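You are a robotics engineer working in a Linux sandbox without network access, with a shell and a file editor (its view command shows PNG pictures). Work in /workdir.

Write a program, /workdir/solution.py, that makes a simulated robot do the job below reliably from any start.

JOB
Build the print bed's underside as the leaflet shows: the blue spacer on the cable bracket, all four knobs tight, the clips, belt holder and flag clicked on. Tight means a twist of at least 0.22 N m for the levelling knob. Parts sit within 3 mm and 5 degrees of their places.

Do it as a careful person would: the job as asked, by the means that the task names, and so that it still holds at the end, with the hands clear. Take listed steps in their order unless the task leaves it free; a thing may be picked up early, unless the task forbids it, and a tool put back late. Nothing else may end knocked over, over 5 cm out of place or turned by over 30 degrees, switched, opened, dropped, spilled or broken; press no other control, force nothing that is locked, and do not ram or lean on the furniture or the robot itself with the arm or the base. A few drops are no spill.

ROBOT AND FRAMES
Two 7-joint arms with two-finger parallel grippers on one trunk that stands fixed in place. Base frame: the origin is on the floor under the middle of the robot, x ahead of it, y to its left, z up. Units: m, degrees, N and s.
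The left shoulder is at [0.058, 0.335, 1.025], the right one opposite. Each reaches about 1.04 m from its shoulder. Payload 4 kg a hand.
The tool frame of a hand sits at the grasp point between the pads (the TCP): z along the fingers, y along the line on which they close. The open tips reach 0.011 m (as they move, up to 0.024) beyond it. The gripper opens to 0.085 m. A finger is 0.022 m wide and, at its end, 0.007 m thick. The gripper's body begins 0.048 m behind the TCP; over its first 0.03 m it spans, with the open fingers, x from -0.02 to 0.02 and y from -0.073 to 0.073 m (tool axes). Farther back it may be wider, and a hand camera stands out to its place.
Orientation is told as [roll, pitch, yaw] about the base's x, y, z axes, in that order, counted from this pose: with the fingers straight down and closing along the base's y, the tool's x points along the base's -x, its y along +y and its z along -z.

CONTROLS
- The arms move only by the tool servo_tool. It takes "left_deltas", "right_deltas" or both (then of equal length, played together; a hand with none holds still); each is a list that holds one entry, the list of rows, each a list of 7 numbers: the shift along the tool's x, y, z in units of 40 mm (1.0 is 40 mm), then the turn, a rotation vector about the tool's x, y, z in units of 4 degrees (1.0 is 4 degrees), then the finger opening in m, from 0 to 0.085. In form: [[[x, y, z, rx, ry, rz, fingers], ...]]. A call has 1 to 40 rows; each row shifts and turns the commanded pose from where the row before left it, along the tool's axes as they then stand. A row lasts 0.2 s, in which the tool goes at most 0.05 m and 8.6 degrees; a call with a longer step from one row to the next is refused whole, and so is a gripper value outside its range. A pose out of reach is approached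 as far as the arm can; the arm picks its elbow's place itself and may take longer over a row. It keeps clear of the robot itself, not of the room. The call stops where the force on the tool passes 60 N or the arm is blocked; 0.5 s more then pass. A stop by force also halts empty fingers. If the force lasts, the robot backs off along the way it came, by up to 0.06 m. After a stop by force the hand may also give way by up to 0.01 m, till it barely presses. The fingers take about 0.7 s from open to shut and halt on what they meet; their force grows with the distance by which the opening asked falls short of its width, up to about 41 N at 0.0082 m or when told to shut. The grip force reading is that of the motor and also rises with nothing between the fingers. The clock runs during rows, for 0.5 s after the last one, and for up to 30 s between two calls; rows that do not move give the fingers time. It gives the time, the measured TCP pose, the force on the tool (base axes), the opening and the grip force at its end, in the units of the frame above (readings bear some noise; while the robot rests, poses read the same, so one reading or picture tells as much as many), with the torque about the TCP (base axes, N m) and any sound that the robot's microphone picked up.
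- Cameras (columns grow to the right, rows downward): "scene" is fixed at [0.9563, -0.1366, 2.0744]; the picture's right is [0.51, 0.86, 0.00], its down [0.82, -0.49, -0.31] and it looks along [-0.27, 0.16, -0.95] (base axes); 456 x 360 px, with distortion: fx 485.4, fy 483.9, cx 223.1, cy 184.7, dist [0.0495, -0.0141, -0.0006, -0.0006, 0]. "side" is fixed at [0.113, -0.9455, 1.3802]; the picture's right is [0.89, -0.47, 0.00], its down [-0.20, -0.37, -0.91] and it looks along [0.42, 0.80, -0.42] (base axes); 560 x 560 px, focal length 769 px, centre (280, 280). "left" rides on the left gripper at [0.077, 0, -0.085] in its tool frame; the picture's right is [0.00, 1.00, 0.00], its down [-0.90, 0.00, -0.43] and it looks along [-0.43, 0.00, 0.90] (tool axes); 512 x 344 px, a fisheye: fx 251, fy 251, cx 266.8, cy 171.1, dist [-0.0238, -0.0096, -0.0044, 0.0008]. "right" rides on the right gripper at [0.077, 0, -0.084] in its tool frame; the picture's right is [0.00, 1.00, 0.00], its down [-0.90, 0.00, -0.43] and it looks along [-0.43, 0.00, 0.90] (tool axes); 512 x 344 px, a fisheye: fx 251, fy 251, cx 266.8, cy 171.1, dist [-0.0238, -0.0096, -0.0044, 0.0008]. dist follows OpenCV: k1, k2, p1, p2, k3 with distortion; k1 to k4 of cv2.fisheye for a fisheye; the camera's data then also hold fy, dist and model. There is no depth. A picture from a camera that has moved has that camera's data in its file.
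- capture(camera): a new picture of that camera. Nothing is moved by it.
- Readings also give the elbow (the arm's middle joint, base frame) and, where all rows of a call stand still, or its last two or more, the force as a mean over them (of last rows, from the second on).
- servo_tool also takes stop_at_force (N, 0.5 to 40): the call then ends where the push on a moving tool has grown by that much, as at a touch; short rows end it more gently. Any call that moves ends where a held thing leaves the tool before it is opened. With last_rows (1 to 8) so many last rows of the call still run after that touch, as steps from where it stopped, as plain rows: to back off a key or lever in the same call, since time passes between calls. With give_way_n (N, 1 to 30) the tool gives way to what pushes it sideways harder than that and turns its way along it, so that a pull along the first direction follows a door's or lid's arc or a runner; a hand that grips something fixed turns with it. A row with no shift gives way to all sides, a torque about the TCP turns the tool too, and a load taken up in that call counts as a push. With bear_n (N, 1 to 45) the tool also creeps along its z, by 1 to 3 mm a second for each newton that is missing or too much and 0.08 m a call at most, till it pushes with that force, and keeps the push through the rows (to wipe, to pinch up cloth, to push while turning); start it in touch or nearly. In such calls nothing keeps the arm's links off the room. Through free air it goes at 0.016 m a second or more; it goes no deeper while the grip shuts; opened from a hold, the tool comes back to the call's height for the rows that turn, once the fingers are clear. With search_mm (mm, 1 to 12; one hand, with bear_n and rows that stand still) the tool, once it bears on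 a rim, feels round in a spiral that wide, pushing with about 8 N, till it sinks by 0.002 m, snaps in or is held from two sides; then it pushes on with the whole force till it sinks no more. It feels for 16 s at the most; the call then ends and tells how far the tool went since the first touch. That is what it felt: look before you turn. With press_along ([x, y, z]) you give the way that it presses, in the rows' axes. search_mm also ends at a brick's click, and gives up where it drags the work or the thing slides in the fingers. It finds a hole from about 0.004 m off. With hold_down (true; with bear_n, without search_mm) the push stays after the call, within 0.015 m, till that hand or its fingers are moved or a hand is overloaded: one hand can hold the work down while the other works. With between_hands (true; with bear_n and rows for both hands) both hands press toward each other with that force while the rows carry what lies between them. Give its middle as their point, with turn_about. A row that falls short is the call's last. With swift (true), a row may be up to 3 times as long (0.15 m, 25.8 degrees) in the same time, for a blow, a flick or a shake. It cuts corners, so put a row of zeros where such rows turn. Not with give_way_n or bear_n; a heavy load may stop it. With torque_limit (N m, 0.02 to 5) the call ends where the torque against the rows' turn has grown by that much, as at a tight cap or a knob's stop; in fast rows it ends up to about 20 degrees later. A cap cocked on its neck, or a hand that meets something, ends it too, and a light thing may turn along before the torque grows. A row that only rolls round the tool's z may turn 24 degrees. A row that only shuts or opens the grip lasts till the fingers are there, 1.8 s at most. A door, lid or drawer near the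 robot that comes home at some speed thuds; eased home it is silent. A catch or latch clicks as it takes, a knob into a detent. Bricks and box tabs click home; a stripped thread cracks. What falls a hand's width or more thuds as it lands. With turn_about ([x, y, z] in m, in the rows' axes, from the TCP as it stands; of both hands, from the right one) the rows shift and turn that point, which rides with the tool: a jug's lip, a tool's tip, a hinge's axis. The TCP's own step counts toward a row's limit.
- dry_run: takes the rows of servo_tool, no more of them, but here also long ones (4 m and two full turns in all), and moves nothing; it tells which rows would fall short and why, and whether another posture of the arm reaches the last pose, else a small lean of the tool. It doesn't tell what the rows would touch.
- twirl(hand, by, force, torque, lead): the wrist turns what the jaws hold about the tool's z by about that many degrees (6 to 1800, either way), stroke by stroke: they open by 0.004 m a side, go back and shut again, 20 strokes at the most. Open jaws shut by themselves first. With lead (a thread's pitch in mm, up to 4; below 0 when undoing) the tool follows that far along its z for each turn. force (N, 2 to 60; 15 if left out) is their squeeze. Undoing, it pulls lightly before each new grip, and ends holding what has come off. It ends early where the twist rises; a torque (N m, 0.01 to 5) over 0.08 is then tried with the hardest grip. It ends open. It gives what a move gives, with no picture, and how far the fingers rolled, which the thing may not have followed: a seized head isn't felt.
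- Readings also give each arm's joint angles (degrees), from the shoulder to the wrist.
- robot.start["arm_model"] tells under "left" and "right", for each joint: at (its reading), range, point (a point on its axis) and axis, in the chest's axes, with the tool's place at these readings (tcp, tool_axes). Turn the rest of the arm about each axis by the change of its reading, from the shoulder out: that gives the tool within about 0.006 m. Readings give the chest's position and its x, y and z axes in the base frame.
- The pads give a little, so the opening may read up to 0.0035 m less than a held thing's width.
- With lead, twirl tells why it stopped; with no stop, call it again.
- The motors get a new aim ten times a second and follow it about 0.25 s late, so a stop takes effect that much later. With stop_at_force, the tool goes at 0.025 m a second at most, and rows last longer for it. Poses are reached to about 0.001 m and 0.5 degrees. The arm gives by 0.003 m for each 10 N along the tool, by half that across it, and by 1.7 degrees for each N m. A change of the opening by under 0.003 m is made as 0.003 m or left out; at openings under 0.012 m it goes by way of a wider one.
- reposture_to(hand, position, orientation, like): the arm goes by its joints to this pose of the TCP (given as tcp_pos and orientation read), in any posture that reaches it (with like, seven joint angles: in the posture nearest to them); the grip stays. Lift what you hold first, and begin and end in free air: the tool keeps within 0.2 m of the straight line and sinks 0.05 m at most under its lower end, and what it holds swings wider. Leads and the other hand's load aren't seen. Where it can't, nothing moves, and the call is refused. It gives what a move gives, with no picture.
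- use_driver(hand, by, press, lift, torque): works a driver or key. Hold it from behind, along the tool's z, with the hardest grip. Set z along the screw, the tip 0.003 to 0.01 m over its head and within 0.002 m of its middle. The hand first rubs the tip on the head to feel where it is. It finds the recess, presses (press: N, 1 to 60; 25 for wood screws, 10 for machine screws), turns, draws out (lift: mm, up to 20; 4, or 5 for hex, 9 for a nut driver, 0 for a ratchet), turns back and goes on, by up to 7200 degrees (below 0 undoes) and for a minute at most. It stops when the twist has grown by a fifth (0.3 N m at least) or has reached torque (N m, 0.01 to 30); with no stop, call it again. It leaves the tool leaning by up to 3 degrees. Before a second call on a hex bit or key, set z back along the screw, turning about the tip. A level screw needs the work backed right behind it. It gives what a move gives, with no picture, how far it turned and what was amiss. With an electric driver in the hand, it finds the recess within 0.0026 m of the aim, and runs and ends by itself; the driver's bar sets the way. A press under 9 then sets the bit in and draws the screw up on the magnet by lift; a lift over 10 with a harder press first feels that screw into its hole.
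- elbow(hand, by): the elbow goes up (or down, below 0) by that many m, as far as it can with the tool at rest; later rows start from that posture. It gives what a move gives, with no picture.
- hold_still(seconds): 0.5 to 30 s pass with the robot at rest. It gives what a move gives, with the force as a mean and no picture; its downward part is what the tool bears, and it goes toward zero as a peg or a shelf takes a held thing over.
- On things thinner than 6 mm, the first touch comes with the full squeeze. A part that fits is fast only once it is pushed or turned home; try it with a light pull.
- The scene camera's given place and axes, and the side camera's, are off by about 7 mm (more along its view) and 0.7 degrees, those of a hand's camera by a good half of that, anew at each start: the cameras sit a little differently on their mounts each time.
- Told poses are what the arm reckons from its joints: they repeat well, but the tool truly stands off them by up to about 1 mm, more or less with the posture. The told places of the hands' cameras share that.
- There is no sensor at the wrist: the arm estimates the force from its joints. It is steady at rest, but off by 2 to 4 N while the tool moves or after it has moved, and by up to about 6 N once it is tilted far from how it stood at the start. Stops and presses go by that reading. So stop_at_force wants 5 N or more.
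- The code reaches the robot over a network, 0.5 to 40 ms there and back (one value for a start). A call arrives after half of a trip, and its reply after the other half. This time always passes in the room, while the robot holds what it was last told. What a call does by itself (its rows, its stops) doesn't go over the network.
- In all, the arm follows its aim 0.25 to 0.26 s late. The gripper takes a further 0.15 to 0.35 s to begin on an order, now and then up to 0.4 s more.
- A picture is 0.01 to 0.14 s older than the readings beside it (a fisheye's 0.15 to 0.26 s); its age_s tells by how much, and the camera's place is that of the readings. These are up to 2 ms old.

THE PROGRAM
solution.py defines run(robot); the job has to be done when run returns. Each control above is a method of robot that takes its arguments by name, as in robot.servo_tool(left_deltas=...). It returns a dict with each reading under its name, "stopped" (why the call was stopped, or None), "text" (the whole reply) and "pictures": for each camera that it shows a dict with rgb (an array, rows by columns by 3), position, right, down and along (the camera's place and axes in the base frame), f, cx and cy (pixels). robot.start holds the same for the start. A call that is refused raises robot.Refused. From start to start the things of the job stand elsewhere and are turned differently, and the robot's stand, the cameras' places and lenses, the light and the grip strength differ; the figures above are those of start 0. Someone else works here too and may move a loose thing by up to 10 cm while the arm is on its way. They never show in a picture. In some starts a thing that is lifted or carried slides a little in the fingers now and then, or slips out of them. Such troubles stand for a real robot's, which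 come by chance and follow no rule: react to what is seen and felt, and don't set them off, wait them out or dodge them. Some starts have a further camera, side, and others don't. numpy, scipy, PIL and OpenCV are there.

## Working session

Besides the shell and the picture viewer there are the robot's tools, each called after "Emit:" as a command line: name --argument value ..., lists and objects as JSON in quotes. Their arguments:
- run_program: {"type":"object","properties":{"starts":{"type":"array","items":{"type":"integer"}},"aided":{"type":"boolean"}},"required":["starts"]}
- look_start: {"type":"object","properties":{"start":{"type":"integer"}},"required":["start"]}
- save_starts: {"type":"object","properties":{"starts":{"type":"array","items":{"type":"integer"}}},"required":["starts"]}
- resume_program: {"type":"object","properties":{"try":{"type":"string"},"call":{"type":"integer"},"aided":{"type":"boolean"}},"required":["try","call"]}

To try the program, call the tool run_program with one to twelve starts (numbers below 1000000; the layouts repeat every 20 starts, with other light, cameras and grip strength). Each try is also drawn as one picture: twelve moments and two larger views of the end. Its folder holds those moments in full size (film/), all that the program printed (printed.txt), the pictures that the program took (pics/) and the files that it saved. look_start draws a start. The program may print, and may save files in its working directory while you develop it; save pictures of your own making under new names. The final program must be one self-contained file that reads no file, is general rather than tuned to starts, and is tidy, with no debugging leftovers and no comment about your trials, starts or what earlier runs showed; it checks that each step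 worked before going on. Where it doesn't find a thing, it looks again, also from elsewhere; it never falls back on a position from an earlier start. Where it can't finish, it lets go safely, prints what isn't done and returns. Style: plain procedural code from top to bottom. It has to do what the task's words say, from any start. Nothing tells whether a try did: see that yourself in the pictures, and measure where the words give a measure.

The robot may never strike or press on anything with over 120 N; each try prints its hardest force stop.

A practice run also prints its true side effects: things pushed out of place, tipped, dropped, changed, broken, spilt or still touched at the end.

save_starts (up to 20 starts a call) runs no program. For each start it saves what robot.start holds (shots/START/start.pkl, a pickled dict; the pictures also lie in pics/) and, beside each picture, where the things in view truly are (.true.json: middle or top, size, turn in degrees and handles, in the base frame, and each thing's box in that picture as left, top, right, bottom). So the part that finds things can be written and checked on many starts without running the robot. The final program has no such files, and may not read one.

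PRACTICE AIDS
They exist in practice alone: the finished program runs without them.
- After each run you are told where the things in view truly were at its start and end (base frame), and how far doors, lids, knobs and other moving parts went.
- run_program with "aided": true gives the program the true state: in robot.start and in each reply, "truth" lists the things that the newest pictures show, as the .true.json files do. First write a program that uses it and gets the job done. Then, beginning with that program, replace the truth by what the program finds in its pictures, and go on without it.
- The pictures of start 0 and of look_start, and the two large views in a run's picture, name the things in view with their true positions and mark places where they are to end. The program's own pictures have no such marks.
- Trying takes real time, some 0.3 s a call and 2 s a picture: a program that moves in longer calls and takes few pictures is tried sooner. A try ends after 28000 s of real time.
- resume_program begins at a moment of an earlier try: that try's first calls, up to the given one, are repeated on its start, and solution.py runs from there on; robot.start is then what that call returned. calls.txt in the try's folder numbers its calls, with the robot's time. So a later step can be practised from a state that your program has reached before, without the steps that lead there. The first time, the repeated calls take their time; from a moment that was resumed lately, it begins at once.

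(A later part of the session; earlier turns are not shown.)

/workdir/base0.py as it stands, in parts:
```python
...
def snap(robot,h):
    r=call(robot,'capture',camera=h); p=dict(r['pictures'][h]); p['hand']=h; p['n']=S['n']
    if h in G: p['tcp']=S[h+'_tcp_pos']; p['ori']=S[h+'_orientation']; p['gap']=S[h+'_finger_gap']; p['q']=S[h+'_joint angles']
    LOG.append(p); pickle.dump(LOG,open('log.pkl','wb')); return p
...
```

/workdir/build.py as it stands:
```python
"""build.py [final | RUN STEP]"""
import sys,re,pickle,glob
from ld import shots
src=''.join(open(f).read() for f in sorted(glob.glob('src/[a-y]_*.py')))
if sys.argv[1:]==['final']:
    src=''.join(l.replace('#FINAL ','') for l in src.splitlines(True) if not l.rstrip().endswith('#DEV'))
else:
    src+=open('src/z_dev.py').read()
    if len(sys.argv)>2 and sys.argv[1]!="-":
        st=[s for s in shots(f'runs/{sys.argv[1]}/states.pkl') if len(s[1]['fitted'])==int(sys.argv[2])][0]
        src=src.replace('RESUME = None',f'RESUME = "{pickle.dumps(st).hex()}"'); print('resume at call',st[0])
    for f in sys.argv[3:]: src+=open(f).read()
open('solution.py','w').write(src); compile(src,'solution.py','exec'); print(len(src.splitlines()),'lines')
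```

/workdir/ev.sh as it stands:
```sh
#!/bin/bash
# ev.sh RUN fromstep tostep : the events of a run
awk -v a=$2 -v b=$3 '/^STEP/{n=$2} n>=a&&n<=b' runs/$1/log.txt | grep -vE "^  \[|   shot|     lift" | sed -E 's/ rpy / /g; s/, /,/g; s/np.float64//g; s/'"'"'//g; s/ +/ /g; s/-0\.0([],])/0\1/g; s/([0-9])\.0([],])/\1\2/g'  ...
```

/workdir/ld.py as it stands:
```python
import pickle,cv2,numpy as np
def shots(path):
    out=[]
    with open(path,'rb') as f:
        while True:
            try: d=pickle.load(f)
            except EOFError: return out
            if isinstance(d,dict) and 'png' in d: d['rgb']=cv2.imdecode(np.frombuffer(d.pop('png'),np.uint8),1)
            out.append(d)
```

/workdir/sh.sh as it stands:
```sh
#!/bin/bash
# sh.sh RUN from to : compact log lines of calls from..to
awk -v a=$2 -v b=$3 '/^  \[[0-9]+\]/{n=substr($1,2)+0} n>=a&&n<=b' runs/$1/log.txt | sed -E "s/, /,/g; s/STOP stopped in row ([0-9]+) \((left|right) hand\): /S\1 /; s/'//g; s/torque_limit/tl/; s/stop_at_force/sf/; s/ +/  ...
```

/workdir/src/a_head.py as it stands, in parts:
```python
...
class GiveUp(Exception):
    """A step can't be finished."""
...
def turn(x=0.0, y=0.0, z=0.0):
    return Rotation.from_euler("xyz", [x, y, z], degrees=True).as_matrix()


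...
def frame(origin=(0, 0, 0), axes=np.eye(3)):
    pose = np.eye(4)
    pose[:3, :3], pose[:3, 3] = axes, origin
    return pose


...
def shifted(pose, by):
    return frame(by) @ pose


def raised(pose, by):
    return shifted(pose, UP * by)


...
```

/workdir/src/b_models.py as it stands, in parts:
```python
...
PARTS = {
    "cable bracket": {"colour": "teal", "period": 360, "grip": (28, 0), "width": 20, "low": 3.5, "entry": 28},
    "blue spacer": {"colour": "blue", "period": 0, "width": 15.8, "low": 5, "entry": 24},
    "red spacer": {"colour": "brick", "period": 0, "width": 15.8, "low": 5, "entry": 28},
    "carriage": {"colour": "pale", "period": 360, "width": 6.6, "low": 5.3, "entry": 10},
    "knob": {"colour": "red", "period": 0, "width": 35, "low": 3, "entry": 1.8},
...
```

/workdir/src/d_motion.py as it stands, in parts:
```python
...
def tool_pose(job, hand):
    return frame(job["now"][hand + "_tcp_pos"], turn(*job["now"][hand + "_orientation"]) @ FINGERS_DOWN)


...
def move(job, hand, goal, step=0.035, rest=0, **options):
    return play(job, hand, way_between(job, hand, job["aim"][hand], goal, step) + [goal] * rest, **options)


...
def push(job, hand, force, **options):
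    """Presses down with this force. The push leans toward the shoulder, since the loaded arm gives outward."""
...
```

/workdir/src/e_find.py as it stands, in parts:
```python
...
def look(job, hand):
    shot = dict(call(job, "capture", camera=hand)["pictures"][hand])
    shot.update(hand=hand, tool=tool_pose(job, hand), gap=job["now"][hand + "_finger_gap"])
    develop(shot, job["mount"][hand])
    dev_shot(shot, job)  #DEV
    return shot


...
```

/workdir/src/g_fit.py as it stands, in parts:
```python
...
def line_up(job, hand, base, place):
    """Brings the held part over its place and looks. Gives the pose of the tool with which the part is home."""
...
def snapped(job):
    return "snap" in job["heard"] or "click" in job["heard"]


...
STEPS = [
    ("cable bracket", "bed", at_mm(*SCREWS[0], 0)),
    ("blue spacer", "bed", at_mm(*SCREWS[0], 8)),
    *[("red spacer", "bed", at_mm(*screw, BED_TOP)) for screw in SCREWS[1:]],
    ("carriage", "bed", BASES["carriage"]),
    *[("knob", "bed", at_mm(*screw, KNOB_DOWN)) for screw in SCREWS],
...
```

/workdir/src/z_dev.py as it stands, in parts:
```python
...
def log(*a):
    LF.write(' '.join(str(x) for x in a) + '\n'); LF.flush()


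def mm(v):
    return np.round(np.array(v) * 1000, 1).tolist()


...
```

```bash
cd /workdir && ./ev.sh 015_start6 12 14 130 | head -90
```

```text
STEP 12 belt holder call 222 t 345.6
 seen [(belt holder,[636.6,-73.5,749.5],90,0,(0.86))]
 plan left pitch 0 cost 2.8 take [636.6,-73.5,777.9] [-180,0,-179.9]
 held 0.65 [-0.3,0.3,0] [0,0.2,0]
 follow carriage 0.64 [689.6,73.8,771.5] [0,0,-0.4]
 down 7 off [0.9,-0.6,7.3] entry 8.0
 down 11 off [0.8,-0.5,7.2] entry 8.0
 searched off [1.8,1.6,5.6]
 held 0.75 [0.4,0.4,0] [0,0.1,0]
 follow carriage 0.61 [691.1,75.9,771.3] [0,0,0]
 down 7 off [0.8,-0.1,7.2] entry 8.0
 down 11 off [0.5,-0.1,7.2] entry 8.0
 searched off [1.4,0.4,5.6]
 held 0.68 [-0.3,0,0] [0,0.2,0]
 follow carriage 0.64 [692.4,76.1,771.5] [0,0,0]
 down 7 off [0.9,-0.2,7.5] entry 8.0
 down 11 off [0.5,-0.2,7.2] entry 8.0
 searched off [0.3,-1.1,5.5]
 SETBACK it doesnt go into its place
 set down [683.7,224.1,749.6] [0,0,80.5]
 truth []
 follow carriage 0.58 [692.1,74.6,771.4] [0,0,0]
 follow carriage 0.6 [692,74.6,771.4] [0,0,0]
 check belt holder 0.3 False
 follow carriage 0.64 [692.3,74.1,771.5] [0,0,0]
 follow carriage 0.65 [692.4,74.1,771.6] [0,0,0]
 check belt holder 0.3 False
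 seen [(belt holder,[683.8,224.4,749.4],80,0,(0.88))]
 plan left pitch 0 cost 2.7 take [683.8,224.4,777.8] [180,0,-9.9]
 held 0.77 [-0.1,0.4,-0.1] [0,0,0]
 follow carriage 0.63 [692.1,74.1,771.4] [0,0,0]
 down 7 off [0.7,-0.4,7.7] entry 8.0
 down 11 off [0.7,-0.2,7.6] entry 8.0
 searched off [1.5,0.9,5.6]
 held 0.77 [0.1,0.2,0] [0,0,0]
 follow carriage 0.62 [693.1,75.9,771.5] [0,0,0.1]
 down 7 off [1.1,0.1,7.5] entry 8.0
 down 11 off [0.9,0.1,7.4] entry 8.0
 searched off [0.2,-2.3,5.7]
 held 0.72 [0.2,-0.1,0] [0,0.2,-0.1]
 follow carriage 0.64 [692.2,73.9,771.6] [0,0,0.3]
 down 7 off [0.3,-0.9,7.3] entry 8.0
 down 11 off [0.1,-1,7.4] entry 8.0
 searched off [2.4,0.2,5.6]
 SETBACK it doesnt go into its place
 set down [683.8,224.4,749.6] [0,0,80.1]
 truth []
 follow carriage 0.6 [694.3,75.7,771.6] [0,0,0]
 follow carriage 0.59 [694.3,75.6,771.6] [0,0,0]
 check belt holder 0.3 False
 follow carriage 0.65 [694.5,75.4,771.2] [0,0,0]
 follow carriage 0.66 [694.5,75.4,771.2] [0,0,0]
 check belt holder 0.3 False
 seen [(belt holder,[684.2,224.4,749.4],80,0,(0.87))]
 plan left pitch 0 cost 2.7 take [684.2,224.4,777.8] [180,0,-10]
 held 0.67 [0.3,0.2,0] [0,0.2,0.1]
 follow carriage 0.62 [694.2,75.5,771.5] [0,0,0]
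 down 7 off [0.5,-0.7,6.8] entry 8.0
 down 11 off [0.4,-0.6,6.8] entry 8.0
 searched off [-1.3,-2.9,5.6]
 held 0.74 [0.2,0.4,0] [0,0.1,0]
 follow carriage 0.58 [689.2,72.6,771.5] [0,0,0.3]
 held 0.73 [0,0.2,0] [0,0,0]
 follow carriage 0.64 [689.4,72.7,771.6] [0,0,0.3]
 down 7 off [0.6,-0.7,7.3] entry 8.0
 down 11 off [0.6,-0.6,7.3] entry 8.0
 searched off [2,-0.2,5.9]
 held 0.74 [-0.1,0,0] [0,-0.1,-0.1]
 follow carriage 0.63 [690.9,71.7,771.3] [0,0,0.1]
 down 7 off [0.9,0.2,7.7] entry 8.0
 down 11 off [0.6,0.2,7.7] entry 8.0
 searched off [1.7,0.7,6.1]
 SETBACK it doesnt go into its place
 set down [684.2,224.4,749.6] [0,0,79.9]
 truth []
 follow carriage 0.58 [692.8,74.5,771.5] [0,0,-0.4]
 follow carriage 0.59 [692.8,74.4,771.4] [0,0,-0.5]
 check belt holder 0.3 False
 follow carriage 0.65 [693.3,74.3,771.5] [0,0,-0.5]
 follow carriage 0.65 [693.3,74.3,771.5] [0,0,-0.5]
 check belt holder 0.3 False
 seen [(belt holder,[685.1,227,749.5],80,0,(0.9))]
 plan left pitch 0 cost 2.7 take [685.1,227,777.9] [180,0,-9.8]
 held 0.65 [0,0,0] [0,0.2,0.1]
 follow carriage 0.6 [692.7,74.2,771] [0,0,-0.5]
 down 7 off [0.7,-0.5,7.1] entry 8.0
 down 11 off [0.4,-0.4,6.7] entry 8.0
 searched off [0.4,-0.5,6]
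 held 0.7 [0,0.4,0] [0,0.2,0.1]
 follow carriage 0.59 [689.3,73.8,771.3] [0,0,-1.3]
```

```bash
cd /workdir && ./ev.sh 015_start1 12 14 130 | head -60;  ./ev.sh 015_start5 12 14 130 | head -60
```

```text
STEP 12 belt holder call 413 t 698.2
 seen [(belt holder,[638.9,-72.7,748.5],90,0,(0.81))]
 plan left pitch 0 cost 2.8 take [638.9,-72.7,776.9] [180,0,179.8]
 held 0.65 [0.2,0.3,0] [0,0.1,0]
 follow carriage 0.62 [691.1,73,771] [0,0,-0.3]
 down 7 off [1,-0.3,6.5] entry 8.0
 down 11 off [0.6,0,5.7] entry 8.0
 searched off [1.7,0.3,3.4]
 home off [1.7,-0.1,0.4] snap
 follow carriage 0.63 [690.7,73.4,770.7] [0,0,-0.3]
 check belt holder 0.85 [-0.2,0.3,-0.2] [0.1,-0.2,0.6]
STEP 13 flag call 432 t 747.0
 seen []
 seen []
 follow bed 0.92 [691.6,74.1,748.5] [0,0,-0.3]
 seen [(knob,[701.7,-143.6,748.5],0,0,(0.69)),(knob,[775.2,-70.9,764.5],-76,180,(0.63)),(knob,[774.9,-142.6,764.5],20,180,(0.62)),
 seen []
 seen []
 follow bed 0.8 [691.4,74,748.5] [0,0,-0.4]
 seen [(knob,[702,-73.6,748.5],-1,0,(0.68)),(knob,[701.7,-143.4,748.4],-6,0,(0.67)),(knob,[775.3,-71.9,764.5],167,180,(0.63)),(kno
 seen []
 follow bed 0.8 [691.9,74.1,748.1] [0,0,-0.2]
 seen [(knob,[706.3,-144.7,764.5],160,180,(0.64)),(knob,[771.4,-144.1,748.4],-1,0,(0.51)),(flag,[637.6,-137.6,748.5],180,0,(0.69))
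 seen [(flag,[638.5,-137.8,748.5],0,0,(0.5))]
 plan right pitch 0 cost 1.1 take [638.5,-137.8,776.5] [180,0,0.2]
 held 0.46 [0.5,0.4,0] [0,-0.1,0]
 follow carriage 0.55 [691,72.8,770.6] [0,0,-0.4]
 down 7 off [0.1,0.1,1.1] entry 8.0
 home off [0.1,0.1,-0.3] snap
 follow carriage 0.57 [690.6,72.9,770.3] [0,0,-0.2]
 check flag 0.67 [0.2,0.2,0.1] [-0.1,0,-0.8]
STEP 14 knob call 465 t 820.0
 seen [(knob,[702.1,-143.5,748.5],-1,0,(0.67))]
 plan right pitch 0 cost 0.1 take [702.1,-143.5,774.4] [180,0,149.5]
 held 0.47 [0.2,0.2,0] [0,0,0]
 follow bed 0.9 [691.1,74,748.8] [0,0,-0.3]
 down 7 off [0.1,-0.4,-0.5] entry 1.8
 tight after 2251
 follow bed 0.88 [691.3,73.6,748.3] [0,0,-0.8]
 check knob 0.66 [0,0.2,0] [0,0,0]
STEP 12 belt holder call 236 t 402.5
 seen [(belt holder,[637.6,-73.1,747.2],90,0,(0.86))]
 plan left pitch 0 cost 2.8 take [637.6,-73.1,775.6] [-180,0,179.9]
 held 0.73 [-0.1,-0.4,-0.1] [0,-0.1,-0.1]
 follow carriage 0.62 [691.1,74.2,769.3] [0,0,-0.8]
 down 7 off [0.3,-0.2,6.6] entry 8.0
 down 11 off [0.3,-0.2,6.6] entry 8.0
 searched off [1.8,0.9,1.5]
 home off [1.9,0.8,0.2] snap
 follow carriage 0.64 [693,74.9,768.9] [0,0,-0.2]
 check belt holder 0.91 [0,0.1,-0.1] [0.2,0,-0.4]
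STEP 13 flag call 254 t 449.9
 seen [(flag,[639,-139.3,747.2],0,0,(0.65))]
 plan right pitch 0 cost 1.2 take [639,-139.3,775.2] [180,0,-0.1]
 held 0.5 [0.6,0.5,0] [0,0,0]
 follow carriage 0.5 [693.7,72.8,769.7] [0,0,-0.2]
 down 7 off [-0.2,0.3,0.5] entry 8.0
 home off [-0.2,0.6,0] snap
 follow carriage 0.54 [693.6,72.8,769.7] [0,0,-0.2]
 check flag 0.73 [-0.1,0.1,-0.3] [-0.1,0.2,0.1]
STEP 14 knob call 270 t 477.4
 seen [(knob,[702.6,-75.2,747.1],3,0,(0.67))]
 plan right pitch 0 cost 1.5 take [702.6,-75.2,773] [180,0,32.8]
 held 0.44 [-0.2,0.4,0] [0,0,0]
 follow bed 0.86 [692.2,74.1,747.2] [0,0,-0.1]
 down 7 off [-0.1,0,-0.5] entry 1.8
 tight after 2273
 follow bed 0.78 [692.4,74.1,747.2] [0,0,-0.8]
 check knob 0.59 [-0.2,-0.2,-0.3] [0.1,0,0.2]
```

```bash
cd /workdir && ./sh.sh 015_start6 226 250 230; sed -n 228,245p runs/015_start6/calls.txt | cut -c1-400
```

```text
 [226] t356.2 l 3 [636.0,-73.8,805.2] [-0.1,0.2,0.3] F [-1.0,-1.9,0.2] Tz -0.08 g 47.2 0.0 q7 135 
 [227] t358.1 l 7 {sf: 10} [635.8,-74.0,777.2] [0.1,-0.1,0.0] F [-0.7,-1.6,0.0] Tz -0.11 g 47.2 0.1 q7 135 
 [228] t359.6 l 2 [635.8,-73.9,778.1] [0.1,-0.1,0.0] F [-0.2,-1.4,0.3] Tz -0.08 g 30.0 47.3 q7 135 
 [229] t364.9 l 24 [689.1,73.2,817.2] [0.1,0.0,89.6] F [-0.9,0.6,-0.1] Tz -0.06 g 30.0 46.9 q7 60 
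 shot 230 left
 held 0.65 [-0.3,0.3,-0.0] rpy [-0.0,0.2,0.0]
 follow carriage 0.64 [689.6,73.8,771.5] rpy [0.0,-0.0,-0.4]
 [231] t366.0 l 2 [689.7,72.8,814.6] [0.1,0.0,89.6] F [-0.6,0.9,-0.1] Tz -0.03 g 30.0 46.6 q7 60 
 [232] t366.7 l 1 [689.8,72.4,813.1] [0.1,0.0,89.6] F [-1.0,1.0,0.2] Tz 0.05 g 30.0 46.6 q7 60 
 [233] t368.0 l 3 {sf: 7} [690.6,72.4,811.4] [0.1,0.0,89.6] F [-0.7,0.5,0.9] Tz 0.06 g 30.0 46.9 q7 60 S3 the force on the tool changed by as much as was asked; the c 
 down 7 off [0.9,-0.6,7.3] entry 8.0
 [234] t369.1 l 3 {sf: 11} [690.5,72.5,811.3] [-0.2,0.2,89.6] F [-1.9,0.0,11.2] Tz 0.06 g 30.0 47.6 q7 60 
 down 11 off [0.8,-0.5,7.2] entry 8.0
 [235] t385.8 l 3 {bear_n: 9,search_mm: 2.5} [691.5,74.6,809.7] [-0.5,0.2,88.7] F [-6.9,-1.6,8.4] Tz 0.09 g 30.0 47.2 q7 61 {the left tool went since the first touch: [0.0012,0.002,-0.0018]}
 searched off [1.8,1.6,5.6]
 [236] t386.5 l 1 [691.6,74.8,809.9] [-0.6,0.2,89.4] F [-2.2,-3.4,-0.2] Tz -0.04 g 30.0 47.2 q7 60 
 [237] t387.8 l 4 [691.8,76.4,817.5] [0.0,-0.5,90.0] F [-0.8,0.5,-0.5] Tz -0.11 g 30.0 46.2 q7 60 
 [238] t389.1 l 4 [690.4,72.8,817.8] [0.0,0.2,89.5] F [0.2,0.3,-0.7] Tz -0.05 g 30.0 46.4 q7 60 
 shot 239 left
 held 0.75 [0.4,0.4,0.0] rpy [-0.0,0.1,0.0]
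 follow carriage 0.61 [691.1,75.9,771.3] rpy [0.0,-0.0,-0.0]
 [240] t390.5 l 3 [692.3,74.7,814.5] [0.0,0.2,89.5] F [0.1,0.7,-0.7] Tz 0.05 g 30.0 47.0 q7 60 
 [241] t391.2 l 1 [691.1,74.9,813.0] [0.0,-0.2,89.8] F [0.6,0.2,-0.3] Tz -0.09 g 30.0 46.7 q7 60 
 [242] t392.4 l 3 {sf: 7} [692.3,74.9,811.1] [0.0,-0.2,89.8] F [0.9,0.1,-0.1] Tz -0.18 g 30.0 46.5 q7 60 S3 the force on the tool changed by as much as was asked; the c 
 down 7 off [0.8,-0.1,7.2] entry 8.0
 [243] t393.5 l 3 {sf: 11} [692.0,74.9,811.1] [-0.4,-0.1,89.9] F [0.7,0.2,9.8] Tz -0.18 g 30.0 47.5 q7 60 
 down 11 off [0.5,-0.1,7.2] entry 8.0
 [244] t410.2 l 3 {bear_n: 9,search_mm: 2.5} [692.9,75.4,809.5] [0.4,0.3,89.3] F [-8.8,-2.2,9.0] Tz -0.04 g 30.0 46.7 q7 61 {the left tool went since the first touch: [0.001,0.0003,-0.0016]}
 searched off [1.4,0.4,5.6]
 [245] t410.9 l 1 [693.0,75.4,809.6] [0.6,0.3,89.8] F [-4.8,-4.1,-0.5] Tz -0.03 g 30.0 46.7 q7 61 
 [246] t412.2 l 4 [695.6,78.5,818.5] [-0.9,-0.6,90.6] F [-1.0,-0.9,0.1] Tz -0.13 g 30.0 46.7 q7 59 
 [247] t414.7 l 10 [691.3,75.2,817.0] [0.2,-0.2,89.7] F [1.2,-1.0,-0.5] Tz 0.01 g 30.0 46.9 q7 60 
 shot 248 left
 held 0.68 [-0.3,-0.0,-0.0] rpy [-0.0,0.2,-0.0]
 follow carriage 0.64 [692.4,76.1,771.5] rpy [0.0,-0.0,-0.0]
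 [249] t415.9 l 2 [692.8,75.3,814.5] [0.2,-0.2,89.7] F [1.4,-0.4,-0.2] Tz -0.1 g 30.0 46.2 q7 61 
 [250] t416.6 l 1 [692.6,75.4,812.9] [0.2,-0.2,89.7] F [1.6,-0.8,0.1] Tz -0.08 g 30.0 47.0 q7 61 
228 359.6 s servo_tool
229 364.9 s servo_tool
230 364.9 s capture
231 366.0 s servo_tool
232 366.7 s servo_tool
233 368.0 s servo_tool
234 369.1 s servo_tool
235 385.8 s servo_tool
236 386.5 s servo_tool
237 387.8 s servo_tool
238 389.1 s servo_tool
239 389.1 s capture
240 390.5 s servo_tool
241 391.2 s servo_tool
242 392.4 s servo_tool
243 393.5 s servo_tool
244 410.2 s servo_tool
245 410.9 s servo_tool
```

```bash
cd /workdir && ./sh.sh 015_start1 420 432 330;  ./sh.sh 015_start5 243 254 330; ./ev.sh 015_start2 12 12 130 | head -40
```

```text
 [420] t717.7 l 24 [690.7,72.9,815.9] [0.1,0.2,89.8] F [1.7,-1.7,2.2] Tz 0.16 g 30.0 47.0 q7 57 
 shot 421 left
 held 0.65 [0.2,0.3,0.0] rpy [-0.0,0.1,0.0]
 follow carriage 0.62 [691.1,73.0,771.0] rpy [0.0,0.0,-0.3]
 [422] t718.9 l 2 [690.6,73.0,813.9] [0.1,0.1,89.8] F [1.4,-1.8,2.1] Tz 0.19 g 30.0 46.7 q7 57 
 [423] t719.6 l 1 [691.7,72.6,812.5] [0.1,0.1,89.8] F [0.6,-1.5,1.4] Tz 0.21 g 30.0 46.7 q7 57 
 [424] t720.9 l 3 {sf: 7} [692.3,72.7,810.0] [0.0,-0.3,89.8] F [0.6,-0.9,1.1] Tz 0.28 g 30.0 46.5 q7 57 S3 the force on the tool changed by as much as was asked; the c 
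 down 7 off [1.0,-0.3,6.5] entry 8.0
 [425] t722.0 l 3 {sf: 11} [691.9,73.0,809.2] [-0.2,0.1,89.5] F [-0.4,-0.5,10.1] Tz 0.28 g 30.0 47.0 q7 57 
 down 11 off [0.6,0.0,5.7] entry 8.0
 [426] t738.7 l 3 {bear_n: 9,search_mm: 2.5} [693.0,73.3,806.9] [-0.4,0.0,88.8] F [2.8,2.2,7.6] Tz 0.05 g 30.0 47.0 q7 58 {the left tool went since the first touch: [0.0011,0.0001,-0.0022]}
 searched off [1.7,0.3,3.4]
 [427] t740.4 l 6 {bear_n: 16} [692.7,73.1,806.8] [-0.7,0.0,89.6] F [2.5,2.7,16.5] Tz 0.07 g 30.0 46.9 q7 57 
 [428] t742.1 l 6 {bear_n: 24} [692.6,72.9,803.3] [-1.1,0.1,89.7] F [4.4,2.9,21.6] Tz 0.25 g 30.0 46.5 q7 57 {heard: snap}
 [429] t743.1 l 2 [692.5,72.9,803.3] [-1.0,0.1,89.8] F [6.6,1.2,17.3] Tz 0.36 g 30.0 46.7 q7 57 
 home off [1.7,-0.1,0.4] snap
 [430] t744.9 l 2 [692.4,72.9,803.2] [-1.0,0.0,89.7] F [1.7,-0.8,1.7] Tz 0.25 g 41.3 0.0 q7 57 
 [431] t747.0 l 8 [686.6,71.7,839.2] [0.1,0.3,89.7] F [1.6,-1.2,-0.8] Tz -0.25 g 41.3 0.0 q7 58 
 shot 432 left
 follow carriage 0.63 [690.7,73.4,770.7] rpy [0.0,0.0,-0.3]
 lift 0.0 0.85 0.51 [-0.2,0.3,-0.2] rpy [0.1,-0.2,0.6]
 lift 2.0 0.82 0.51 [-0.2,-0.2,0.8] rpy [0.3,-0.1,0.7]
 lift 4.0 0.41 0.49 [-0.2,0.4,3.7] rpy [-0.1,0.0,0.6]
 lift 6.0 0.37 0.48 [-0.2,-0.2,4.8] rpy [0.1,0.0,0.7]
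 lift 8.0 0.33 0.47 [-0.3,0.8,8.4] rpy [-0.2,-0.2,0.7]
 check belt holder 0.85 [-0.2,0.3,-0.2] rpy [0.1,-0.2,0.6]
STEP 13 flag call 432 t 747.0
 [243] t421.6 l 24 [691.3,72.3,814.3] [0.0,0.0,89.2] F [-0.8,0.3,1.0] Tz -0.07 g 30.0 44.9 q7 59 
 shot 244 left
 held 0.73 [-0.1,-0.4,-0.1] rpy [0.0,-0.1,-0.1]
 follow carriage 0.62 [691.1,74.2,769.3] rpy [0.0,0.0,-0.8]
 [245] t422.9 l 3 [691.0,74.5,812.4] [0.0,0.0,89.2] F [-1.4,0.0,0.8] Tz -0.18 g 30.0 44.5 q7 59 
 [246] t423.6 l 1 [690.9,74.4,810.7] [0.0,0.0,89.2] F [-1.7,-0.2,1.2] Tz -0.16 g 30.0 45.0 q7 59 
 [247] t424.8 l 3 {sf: 7} [691.2,74.4,808.1] [0.0,-0.1,89.2] F [-2.1,0.6,1.3] Tz -0.1 g 30.0 45.0 q7 59 S3 the force on the tool changed by as much as was asked; the c 
 down 7 off [0.3,-0.2,6.6] entry 8.0
 [248] t426.3 l 3 {sf: 11} [691.2,74.4,808.1] [-0.2,0.0,89.2] F [-1.9,0.2,1.5] Tz -0.13 g 30.0 45.1 q7 59 S3 the force on the tool changed by as much as was asked; the c 
 down 11 off [0.3,-0.2,6.6] entry 8.0
 [249] t443.4 l 3 {bear_n: 9,search_mm: 2.5} [692.7,75.5,803.0] [0.4,0.2,88.4] F [-8.0,0.8,10.4] Tz 0.03 g 30.0 44.7 q7 61 {the left tool went since the first touch: [0.0017,0.001,-0.005]}
 searched off [1.8,0.9,1.5]
 [250] t445.2 l 6 {bear_n: 16} [692.7,75.6,801.6] [-0.2,0.6,89.2] F [-7.8,1.7,17.5] Tz -0.01 g 30.0 44.7 q7 60 {heard: snap}
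 [251] t446.1 l 2 [692.7,75.6,801.6] [-0.1,0.5,89.1] F [-6.1,0.6,13.7] Tz -0.03 g 30.0 44.4 q7 60 
 home off [1.9,0.8,0.2] snap
 [252] t447.8 l 2 [692.7,75.6,801.5] [-0.1,0.5,89.1] F [-1.4,2.2,0.9] Tz -0.07 g 41.3 0.1 q7 60 
 [253] t449.9 l 8 [692.7,79.0,840.9] [0.2,0.0,89.6] F [0.7,0.8,0.2] Tz -0.27 g 41.3 0.1 q7 61 
 shot 254 left
 follow carriage 0.64 [693.0,74.9,768.9] rpy [0.0,0.0,-0.2]
 lift 0.0 0.91 0.72 [0.0,0.1,-0.1] rpy [0.2,0.0,-0.4]
 lift 2.0 0.9 0.7 [0.0,-0.3,0.7] rpy [0.4,-0.0,-0.4]
 lift 4.0 0.41 0.69 [-0.0,0.4,3.9] rpy [-0.0,0.1,-0.2]
 lift 6.0 0.38 0.66 [-0.1,-0.2,5.2] rpy [0.2,-0.0,-0.3]
 lift 8.0 0.32 0.62 [0.1,1.0,8.8] rpy [-0.4,0.0,-0.1]
 check belt holder 0.91 [0.0,0.1,-0.1] rpy [0.2,0.0,-0.4]
STEP 13 flag call 254 t 449.9
STEP 12 belt holder call 215 t 367.2
 seen [(belt holder,[635,-73.2,749.3],89,0,(0.46))]
 follow bed 0.87 [692.5,76,749.2] [0,0,-0.3]
 seen [(knob,[708.1,-73.3,765.3],-175,180,(0.65)),(knob,[773.6,-73.2,749.2],-2,0,(0.71)),(flag,[638.7,-137,749.2],1,0,(0.69)),(bel
 seen [(belt holder,[634.2,-72.1,749.2],105,0,(0.47))]
 follow bed 0.88 [692.1,75.8,749.1] [0,0,-0.3]
 seen [(knob,[707.4,-73.3,765.3],174,180,(0.65)),(knob,[772.8,-73.1,749.2],0,0,(0.69)),(flag,[638.1,-136.7,749.2],-1,0,(0.74)),(be
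 seen [(belt holder,[637.4,-72.8,749.2],90,0,(0.81))]
 plan left pitch 0 cost 2.8 take [637.4,-72.8,777.6] [-180,0,179.6]
 held 0.71 [0.6,-0.1,0] [0,-0.1,0.1]
 follow carriage 0.62 [691.1,75.2,771.1] [0,0,-0.5]
 down 7 off [0.5,-0.2,6.8] entry 8.0
 down 11 off [0.3,-0.3,6.7] entry 8.0
 searched off [-1.2,-1.6,5.4]
 held 0.73 [0.5,0,0] [0,-0.3,0.1]
 follow carriage 0.6 [689.7,76.3,771.2] [0,0,-0.1]
 down 7 off [0.8,-0.1,7.1] entry 8.0
 down 11 off [0.4,-0.1,6.1] entry 8.0
 searched off [-1.2,-1.6,5.3]
 held 0.63 [0.3,0.3,0] [0,0.1,0]
 follow carriage 0.59 [687.3,76.2,771.2] [0,0,0]
 down 7 off [0.7,-0.4,6.9] entry 8.0
 down 11 off [0.6,-0.4,6.9] entry 8.0
 searched off [2.6,0.2,5.4]
 SETBACK it doesnt go into its place
 set down [685,224.8,749.2] [0,0,80.2]
 truth []
 follow carriage 0.59 [689.4,74.8,771.3] [0,0,0.1]
 follow carriage 0.6 [689.4,74.9,771.2] [0,0,0.2]
 check belt holder 0.3 False
 follow carriage 0.63 [689.3,75.1,771.3] [0,0,0.1]
 follow carriage 0.63 [689.3,75.1,771.3] [0,0,0.1]
 check belt holder 0.3 False
 seen [(belt holder,[686.3,224.4,749.1],80,0,(0.9))]
 plan left pitch 0 cost 2.7 take [686.3,224.4,777.5] [180,0,-10]
 held 0.78 [0.1,0.3,0] [0,-0.1,0]
 follow carriage 0.62 [689,74.9,771.1] [0,0,0.1]
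 down 7 off [0.7,-0.8,7.1] entry 8.0
 down 11 off [0.5,-0.4,6.2] entry 8.0
 searched off [1.1,-0.2,5.3]
```

```bash
cd /workdir && cat > x1.py <<'EOF'


def dev_order(job):
    STEPS[:] = STEPS[:6] + STEPS[10:]


def feel_in(job, hand, home):
    entry = PARTS[job["held"][0]]["entry"] / 1000
    move(job, hand, raised(home, entry + 0.0025), 0.003, 1)
    aim = shifted(home, -0.5 * (tool_pose(job, hand) - home)[:3, 3] * [1, 1, 0])
    move(job, hand, raised(aim, entry + 0.001), 0.003)
    move(job, hand, raised(aim, -0.002), 0.004, stop_at_force=7)
    log('   down', 'off', mm((tool_pose(job, hand) - home)[:3, 3]))
    for force in (8, 12, 16, 20, 24, 32, 40):
        if not snapped(job):
            push(job, hand, force)
            log('   push', force, 'off', mm((tool_pose(job, hand) - home)[:3, 3]), job['heard'])
            look(job, hand)
    return True
EOF
python build.py 015_start6 12 x1.py
```

```text
resume at call 222
1551 lines
```

Emit:
resume_program --try "015_start6" --call 222 --aided true

```text
start 6: the program ran to its end; ended at 425 s after 55 calls; force stops 0; side effects: none; picture: runs/016_start6/film.png
truly, at the start (base frame, m): cable bracket middle [0.827, 0.209, 0.758], turned -180.0 degrees; short bed spacer middle [0.777, 0.225, 0.756], turned -90.0 degrees; long bed spacer middle [0.73, 0.225, 0.758], turned -90.0 degrees; long bed spacer middle [0.683, 0.225, 0.758], turned -90.0 degrees; long bed spacer middle [0.636, 0.225, 0.758], turned -90.0 degrees; bed carriage middle [0.715, 0.363, 0.767], turned -90.0 degrees; linear bearing middle [0.769, -0.213, 0.76], turned -90.0 degrees; linear bearing middle [0.769, -0.273, 0.76], turned -90.0 degrees; linear bearing middle [0.701, -0.273, 0.76], turned -90.0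 degrees; levelling knob middle [0.771, -0.073, 0.757], turned -90.0 degrees; levelling knob middle [0.771, -0.143, 0.757], turned -90.0 degrees; levelling knob middle [0.701, -0.073, 0.757], turned -90.0 degrees; levelling knob middle [0.701, -0.143, 0.757], turned -90.0 degrees; bearing clip middle [0.637, -0.202, 0.762], turned -90.0 degrees; bearing clip middle [0.637, -0.272, 0.762], turned -90.0 degrees; bearing clip middle [0.701, -0.212, 0.762], turned -90.0 degrees
truly, at the end (base frame, m): cable bracket middle [0.778, 0.152, 0.758], turned -90.0 degrees; short bed spacer middle [0.763, 0.151, 0.764], turned -93.0 degrees; long bed spacer middle [0.612, 0.001, 0.762], turned -117.0 degrees; long bed spacer middle [0.612, 0.152, 0.762], turned -89.0 degrees; long bed spacer middle [0.762, 0.001, 0.762], turned -109.0 degrees; bed carriage middle [0.686, 0.077, 0.777], turned -90.0 degrees; linear bearing middle [0.712, 0.113, 0.786], turned -89.0 degrees; linear bearing middle [0.686, 0.04, 0.786], turned -90.0 degrees; linear bearing middle [0.66, 0.114, 0.786], turned -90.0 degrees; levelling knob middle [0.768, -0.072, 0.757], turned -90.0 degrees; levelling knob middle [0.768, -0.142, 0.757], turned -90.0 degrees; levelling knob middle [0.698, -0.072, 0.757], turned -90.0 degrees; levelling knob middle [0.698, -0.142, 0.757], turned -90.0 degrees; bearing clip middle [0.66, 0.114, 0.788], turned -90.0 degrees; bearing clip middle [0.712, 0.113, 0.788], turned -90.0 degrees; bearing clip middle [0.686, 0.04, 0.788], turned -90.0 degrees
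All parts are fitted.
```

```bash
cd /workdir; ./sh.sh 016_start6 229 280 230 | grep -v lift
```

```text
 [229] t364.5 l 24 [689.1,73.6,817.3] [0.1,0.1,89.7] F [0.3,-0.6,1.5] Tz -0.11 g 30.0 46.8 q7 60 
 shot 230 left
 held 0.77 [0.5,0.0,-0.0] rpy [0.0,0.0,-0.1]
 follow carriage 0.65 [689.6,73.7,771.3] rpy [0.0,0.0,-0.4]
 [231] t365.6 l 2 [689.6,73.1,814.3] [0.1,0.1,89.7] F [0.3,-0.3,1.5] Tz -0.09 g 30.0 46.7 q7 60 
 [232] t366.4 l 1 [689.6,73.1,813.6] [0.1,0.1,89.7] F [-0.3,-0.3,1.6] Tz -0.06 g 30.0 46.4 q7 60 
 [233] t367.6 l 3 {sf: 7} [690.3,72.7,811.4] [0.1,0.1,89.7] F [-0.3,0.2,2.7] Tz 0.02 g 30.0 47.4 q7 60 S3 the force on the tool changed by as much as was asked; the c 
 down off [0.7,-0.4,7.3]
 [234] t369.3 l 6 {bear_n: 8} [689.6,72.8,811.3] [-0.2,0.2,89.7] F [-0.4,-0.1,8.7] Tz -0.03 g 30.0 46.7 q7 59 
 push 8 off [0.0,-0.3,7.2] 
 shot 235 left
 [236] t371.0 l 6 {bear_n: 12} [689.1,72.9,810.4] [-0.5,0.0,89.8] F [0.8,0.2,11.5] Tz -0.02 g 30.0 46.8 q7 59 
 push 12 off [-0.5,-0.2,6.3] 
 shot 237 left
 [238] t372.8 l 6 {bear_n: 16} [689.1,73.0,810.1] [-0.7,0.1,89.8] F [-0.1,0.5,16.5] Tz -0.04 g 30.0 46.4 q7 59 
 push 16 off [-0.5,-0.1,6.0] 
 shot 239 left
 [240] t374.5 l 6 {bear_n: 20} [689.0,72.8,809.7] [-0.9,0.2,89.8] F [-0.6,0.2,21.1] Tz -0.05 g 30.0 46.0 q7 59 
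 push 20 off [-0.6,-0.3,5.6] 
 shot 241 left
 [242] t376.3 l 6 {bear_n: 24} [689.1,73.3,808.8] [-1.2,0.2,89.8] F [0.3,0.3,24.2] Tz -0.06 g 30.0 47.2 q7 59 
 push 24 off [-0.5,0.2,4.7] 
 shot 243 left
 [244] t378.0 l 6 {bear_n: 32} [689.1,73.1,807.8] [-1.6,0.4,89.8] F [-1.0,0.7,32.7] Tz -0.11 g 30.0 47.3 q7 58 
 push 32 off [-0.5,-0.0,3.7] 
 shot 245 left
 [246] t379.7 l 6 {bear_n: 40} [689.0,73.3,803.2] [-2.2,0.6,89.8] F [2.9,-1.7,38.5] Tz -0.15 g 30.4 46.9 q7 58 {heard: snap}
 push 40 off [-0.6,0.2,-0.9] snap
 shot 247 left
 [248] t380.7 l 2 [688.9,73.4,803.2] [-2.2,0.6,89.8] F [4.4,-2.4,34.8] Tz -0.13 g 30.4 47.2 q7 58 
 home off [0.4,-0.0,-1.1] snap
 [249] t382.4 l 2 [689.1,73.4,803.2] [-2.2,0.6,89.8] F [-0.8,0.4,1.0] Tz -0.07 g 41.2 0.0 q7 58 
 [250] t384.5 l 8 [680.9,76.9,821.8] [-0.3,0.1,89.9] F [-0.4,-0.6,-0.8] Tz -0.16 g 41.2 0.1 q7 59 
 shot 251 left
 follow carriage 0.6 [686.1,75.8,771.2] rpy [0.0,-0.0,-0.0]
 check belt holder 0.85 [-0.1,0.1,0.2] rpy [-0.1,-0.1,-0.5]
STEP 13 flag call 251 t 384.5
 [252] t388.2 l 13 [480.8,275.2,1026.0] [0.3,-15.0,14.8] F [-0.6,-2.5,-0.5] Tz -0.01 g 41.2 0.0 q7 134 
 [253] t393.9 r 26 [635.7,-137.8,831.9] [0.1,-0.2,-173.8] F [1.2,-2.3,2.6] Tz 0.17 g 37.9 0.1 q7 -10 
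 shot 254 right
 seen [(flag,[634.9,-136.1,749.5],-1,0,(0.72))]
 plan right pitch 0 cost 1.2 take [634.9,-136.1,777.6] rpy [180.0,0.0,-1.1]
 [255] t395.6 r 5 [634.6,-136.7,805.1] [0.1,-0.2,178.7] F [0.3,0.6,3.5] Tz 0.06 g 37.9 0.1 q7 -16 
 [256] t397.5 r 7 {sf: 10} [635.1,-137.0,776.9] [0.1,-0.2,178.7] F [1.4,-0.1,2.5] Tz 0.14 g 37.9 0.1 q7 -16 
 [257] t398.8 r 2 [635.0,-136.9,777.4] [-0.1,0.0,178.7] F [1.0,-0.2,2.8] Tz 0.02 g 20.0 46.7 q7 -16 
 [258] t403.3 r 20 [647.4,51.3,816.8] [-0.1,0.1,179.9] F [0.3,-0.3,2.2] Tz -0.01 g 20.0 46.4 q7 -31 
 shot 259 right
 held 0.66 [0.3,0.0,-0.0] rpy [0.0,-0.1,-0.1]
 follow carriage 0.56 [686.1,76.2,771.3] rpy [0.0,-0.0,-0.0]
 [260] t404.5 r 2 [647.5,51.5,813.6] [-0.1,0.1,179.9] F [2.0,0.0,2.1] Tz 0.08 g 20.0 46.4 q7 -31 
 [261] t405.2 r 1 [646.7,52.4,812.0] [-0.1,0.1,179.9] F [1.0,0.0,1.6] Tz 0.08 g 20.0 47.2 q7 -31 
 [262] t406.3 r 3 {sf: 7} [647.4,52.4,804.7] [-0.1,0.2,179.9] F [1.0,-0.2,6.3] Tz 0.05 g 20.0 47.1 q7 -31 
 down off [0.1,0.2,1.5]
 [263] t408.0 r 6 {bear_n: 8} [647.4,52.4,804.6] [-0.2,0.3,179.9] F [2.1,0.6,6.8] Tz 0.01 g 20.0 47.0 q7 -31 
 push 8 off [0.1,0.2,1.4] 
 shot 264 right
 [265] t409.7 r 6 {bear_n: 12} [647.3,52.4,804.6] [-0.3,0.5,179.9] F [2.0,-0.7,11.8] Tz 0.04 g 20.0 46.3 q7 -31 
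 push 12 off [0.0,0.2,1.4] 
 shot 266 right
 [267] t411.5 r 6 {bear_n: 16} [647.3,52.4,804.5] [-0.5,0.7,179.9] F [2.3,-0.1,16.2] Tz 0.02 g 20.0 46.9 q7 -31 
 push 16 off [0.0,0.2,1.3] 
 shot 268 right
 [269] t413.2 r 6 {bear_n: 20} [647.2,52.4,804.4] [-0.6,0.9,179.9] F [2.1,-0.3,20.1] Tz 0.01 g 20.0 46.6 q7 -31 
 push 20 off [-0.1,0.2,1.2] 
 shot 270 right
 [271] t414.9 r 6 {bear_n: 24} [647.2,52.2,803.3] [-0.5,0.8,179.9] F [2.5,1.6,23.7] Tz -0.07 g 20.0 47.2 q7 -31 {heard: snap}
 push 24 off [-0.1,0.0,0.1] snap
 shot 272 right
 [273] t415.9 r 2 [647.1,52.2,803.3] [-0.5,0.9,179.9] F [3.9,2.2,20.8] Tz -0.05 g 20.0 47.0 q7 -31 
 home off [0.2,0.3,-0.1] snap
 [274] t417.6 r 2 [647.1,52.2,803.4] [-0.5,0.7,179.8] F [1.3,-0.7,0.9] Tz -0.13 g 31.2 0.0 q7 -31 
 [275] t419.7 r 8 [643.0,50.1,837.3] [0.1,0.2,179.8] F [1.1,-0.8,-0.7] Tz -0.27 g 31.2 0.0 q7 -31 
 shot 276 right
 follow carriage 0.57 [686.1,76.4,771.2] rpy [-0.0,0.0,0.0]
 check flag 0.73 [0.2,0.1,0.0] rpy [-0.1,-0.2,-0.2]
 [277] t425.4 r 24 [479.8,-275.1,1025.2] [0.0,-14.9,-14.6] F [2.0,-0.2,0.3] Tz -0.14 g 31.2 0.1 q7 142 
```

```bash
cd /workdir
cat > x1.py <<'EOF'


def dev_order(job):
    STEPS[:] = STEPS[:6] + STEPS[10:]


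def insert(job, hand, base, place):
    for dx, dy, dyaw in [(0,0,0),(0,0,1),(0,0,-1),(0,0,2),(0,0,-2),(.6,0,0),(-.6,0,0),(0,.6,0),(0,-.6,0),(1.3,0,0),(-1.3,0,0),(0,1.3,0),(0,-1.3,0),(0,2.2,0),(2.2,0,0)]:
        home = line_up(job, hand, base, place @ frame((dx/1000, dy/1000, 0), turn(z=dyaw)))
        entry = PARTS[job["held"][0]]["entry"] / 1000
        move(job, hand, raised(home, entry + 0.0025), 0.003, 1)
        aim = shifted(home, -0.5 * (tool_pose(job, hand) - home)[:3, 3] * [1, 1, 0])
        move(job, hand, raised(aim, entry + 0.001), 0.003)
        move(job, hand, raised(aim, -0.002), 0.004, stop_at_force=7)
        s = [mm((tool_pose(job, hand) - home)[:3, 3])]
        for force in (10, 16, 3):
            push(job, hand, force)
            s.append(mm((tool_pose(job, hand) - home)[:3, 3]))
        log('EXP', dx, dy, dyaw, s, job['heard'])
        if snapped(job):
            break
        move(job, hand, raised(job["aim"][hand], 0.012), 0.004)
    job['held'] = None
    raise GiveUp('done')
def back_off(job): pass
def park(job): pass
EOF
python build.py 015_start6 12 x1.py
```

```text
resume at call 222
1558 lines
```

Emit:
resume_program --try "015_start6" --call 222

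```text
start 6: the program ran to its end; ended at 366 s after 24 calls; force stops 0; side effects: none; picture: runs/017_start6/film.png
truly, at the start (base frame, m): cable bracket middle [0.827, 0.209, 0.758], turned -180.0 degrees; short bed spacer middle [0.777, 0.225, 0.756], turned -90.0 degrees; long bed spacer middle [0.73, 0.225, 0.758], turned -90.0 degrees; long bed spacer middle [0.683, 0.225, 0.758], turned -90.0 degrees; long bed spacer middle [0.636, 0.225, 0.758], turned -90.0 degrees; bed carriage middle [0.715, 0.363, 0.767], turned -90.0 degrees; linear bearing middle [0.769, -0.213, 0.76], turned -90.0 degrees; linear bearing middle [0.769, -0.273, 0.76], turned -90.0 degrees; linear bearing middle [0.701, -0.273, 0.76], turned -90.0 degrees; levelling knob middle [0.771, -0.073, 0.757], turned -90.0 degrees; levelling knob middle [0.771, -0.143, 0.757], turned -90.0 degrees; levelling knob middle [0.701, -0.073, 0.757], turned -90.0 degrees; levelling knob middle [0.701, -0.143, 0.757], turned -90.0 degrees; bearing clip middle [0.637, -0.202, 0.762], turned -90.0 degrees; bearing clip middle [0.637, -0.272, 0.762], turned -90.0 degrees; bearing clip middle [0.701, -0.212, 0.762], turned -90.0 degrees
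truly, at the end (base frame, m): cable bracket middle [0.782, 0.15, 0.758], turned -90.0 degrees; short bed spacer middle [0.766, 0.15, 0.764], turned -93.0 degrees; long bed spacer middle [0.615, -0.001, 0.762], turned -117.0 degrees; long bed spacer middle [0.615, 0.15, 0.762], turned -89.0 degrees; long bed spacer middle [0.765, 0.0, 0.762], turned -109.0 degrees; bed carriage middle [0.689, 0.075, 0.777], turned -90.0 degrees; linear bearing middle [0.716, 0.111, 0.786], turned -90.0 degrees; linear bearing middle [0.69, 0.038, 0.786], turned -90.0 degrees; linear bearing middle [0.664, 0.112, 0.786], turned -90.0 degrees; levelling knob middle [0.771, -0.073, 0.757], turned -90.0 degrees; levelling knob middle [0.771, -0.143, 0.757], turned -90.0 degrees; levelling knob middle [0.701, -0.073, 0.757], turned -90.0 degrees; levelling knob middle [0.701, -0.143, 0.757], turned -90.0 degrees; bearing clip middle [0.664, 0.112, 0.788], turned -90.0 degrees; bearing clip middle [0.716, 0.112, 0.788], turned -91.0 degrees; bearing clip middle [0.689, 0.038, 0.788], turned -90.0 degrees
belt holder: the hand didn't get where it was to go; trying again
belt holder: the hand didn't get where it was to go; trying again
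belt holder: the hand didn't get where it was to go; trying again
belt holder: the hand didn't get where it was to go; trying again
belt holder: the hand didn't get where it was to go; trying again
belt holder: the hand didn't get where it was to go; trying again
belt holder: the hand didn't get where it was to go; trying again
belt holder: the hand didn't get where it was to go; trying again
Stopped: the belt holder couldn't be fitted
Not fitted: belt holder, flag
```

```bash
cd /workdir; ./sh.sh 017_start6 229 242 260 | grep -v lift
```

```text
 [229] t354.1 l 6 [596.2,66.4,905.1] [0.7,-5.7,6.4] F [0.0,-0.1,-0.9] Tz -0.09 g 47.2 0.1 q7 105 {left hand out of reach,approached as far as the arm can: row 1 (row 1: the arm would meet the other arm; short by 0.029 m and 0.0 degrees)}
 [230] t354.8 l 6 [596.2,66.4,905.1] [0.7,-5.7,6.4] F [-0.1,-0.2,-0.9] Tz -0.09 g 47.2 0.1 q7 105 {left hand out of reach,approached as far as the arm can: row 1 (row 1: the arm would meet the other arm; short by 0.029 m and 0.0 degrees)}
 [231] t355.5 l 6 [596.2,66.3,905.1] [0.7,-5.7,6.4] F [0.0,-0.1,-0.9] Tz -0.09 g 47.2 0.1 q7 105 {left hand out of reach,approached as far as the arm can: row 1 (row 1: the arm would meet the other arm; short by 0.029 m and 0.0 degrees)}
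 SETBACK the hand didnt get where it was to go
 [232] t356.2 l 6 [596.2,66.4,905.1] [0.7,-5.8,6.4] F [0.0,-0.1,-0.9] Tz -0.09 g 47.2 0.0 q7 105 {left hand out of reach,approached as far as the arm can: row 1 (row 1: the arm would meet the other arm; short by 0.029 m and 0.0 degrees)}
 [233] t357.0 l 6 [596.2,66.3,905.1] [0.7,-5.8,6.4] F [0.0,-0.1,-0.8] Tz -0.09 g 47.2 0.1 q7 105 {left hand out of reach,approached as far as the arm can: row 1 (row 1: the arm would meet the other arm; short by 0.029 m and 0.0 degrees)}
 [234] t357.7 l 6 [596.2,66.4,905.1] [0.7,-5.7,6.4] F [0.0,0.0,-1.0] Tz -0.09 g 47.2 0.0 q7 105 {left hand out of reach,approached as far as the arm can: row 1 (row 1: the arm would meet the other arm; short by 0.029 m and 0.0 degrees)}
 SETBACK the hand didnt get where it was to go
 [235] t358.4 l 6 [596.2,66.4,905.1] [0.7,-5.8,6.4] F [0.0,-0.1,-0.9] Tz -0.09 g 47.2 0.1 q7 105 {left hand out of reach,approached as far as the arm can: row 1 (row 1: the arm would meet the other arm; short by 0.029 m and 0.0 degrees)}
 [236] t359.1 l 6 [596.2,66.4,905.1] [0.7,-5.7,6.4] F [0.0,-0.1,-0.8] Tz -0.1 g 47.2 0.1 q7 105 {left hand out of reach,approached as far as the arm can: row 1 (row 1: the arm would meet the other arm; short by 0.029 m and 0.0 degrees)}
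 [237] t359.8 l 6 [596.2,66.4,905.1] [0.7,-5.8,6.4] F [0.0,-0.1,-0.8] Tz -0.09 g 47.2 0.1 q7 105 {left hand out of reach,approached as far as the arm can: row 1 (row 1: the arm would meet the other arm; short by 0.029 m and 0.0 degrees)}
 SETBACK the hand didnt get where it was to go
 [238] t360.5 l 6 [596.2,66.4,905.1] [0.7,-5.8,6.4] F [-0.1,0.0,-0.8] Tz -0.1 g 47.2 0.0 q7 105 {left hand out of reach,approached as far as the arm can: row 1 (row 1: the arm would meet the other arm; short by 0.029 m and 0.0 degrees)}
 [239] t361.2 l 6 [596.2,66.4,905.1] [0.7,-5.8,6.4] F [0.0,0.0,-0.8] Tz -0.08 g 47.2 0.1 q7 105 {left hand out of reach,approached as far as the arm can: row 1 (row 1: the arm would meet the other arm; short by 0.029 m and 0.0 degrees)}
 [240] t361.9 l 6 [596.2,66.4,905.1] [0.7,-5.7,6.4] F [0.0,-0.1,-0.8] Tz -0.09 g 47.2 0.1 q7 105 {left hand out of reach,approached as far as the arm can: row 1 (row 1: the arm would meet the other arm; short by 0.029 m and 0.0 degrees)}
 SETBACK the hand didnt get where it was to go
 [241] t362.7 l 6 [596.2,66.4,905.1] [0.7,-5.8,6.4] F [-0.1,0.0,-0.9] Tz -0.09 g 47.2 0.0 q7 105 {left hand out of reach,approached as far as the arm can: row 1 (row 1: the arm would meet the other arm; short by 0.029 m and 0.0 degrees)}
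 [242] t363.4 l 6 [596.2,66.4,905.1] [0.7,-5.8,6.4] F [0.0,-0.1,-0.8] Tz -0.09 g 47.2 0.0 q7 105 {left hand out of reach,approached as far as the arm can: row 1 (row 1: the arm would meet the other arm; short by 0.029 m and 0.0 degrees)}
```

```bash
cd /workdir && sed -i '/^def park(job): pass/d; /^def back_off(job): pass/d' x1.py && python - <<'EOF'
s=open('/workdir/x1.py').read()
s=s.replace("    job['held'] = None\n    raise GiveUp('done')","    raise GiveUp('done')")
open('/workdir/x1.py','w').write(s)
EOF
python build.py 015_start6 12 x1.py
```

```text
resume at call 222
1555 lines
```

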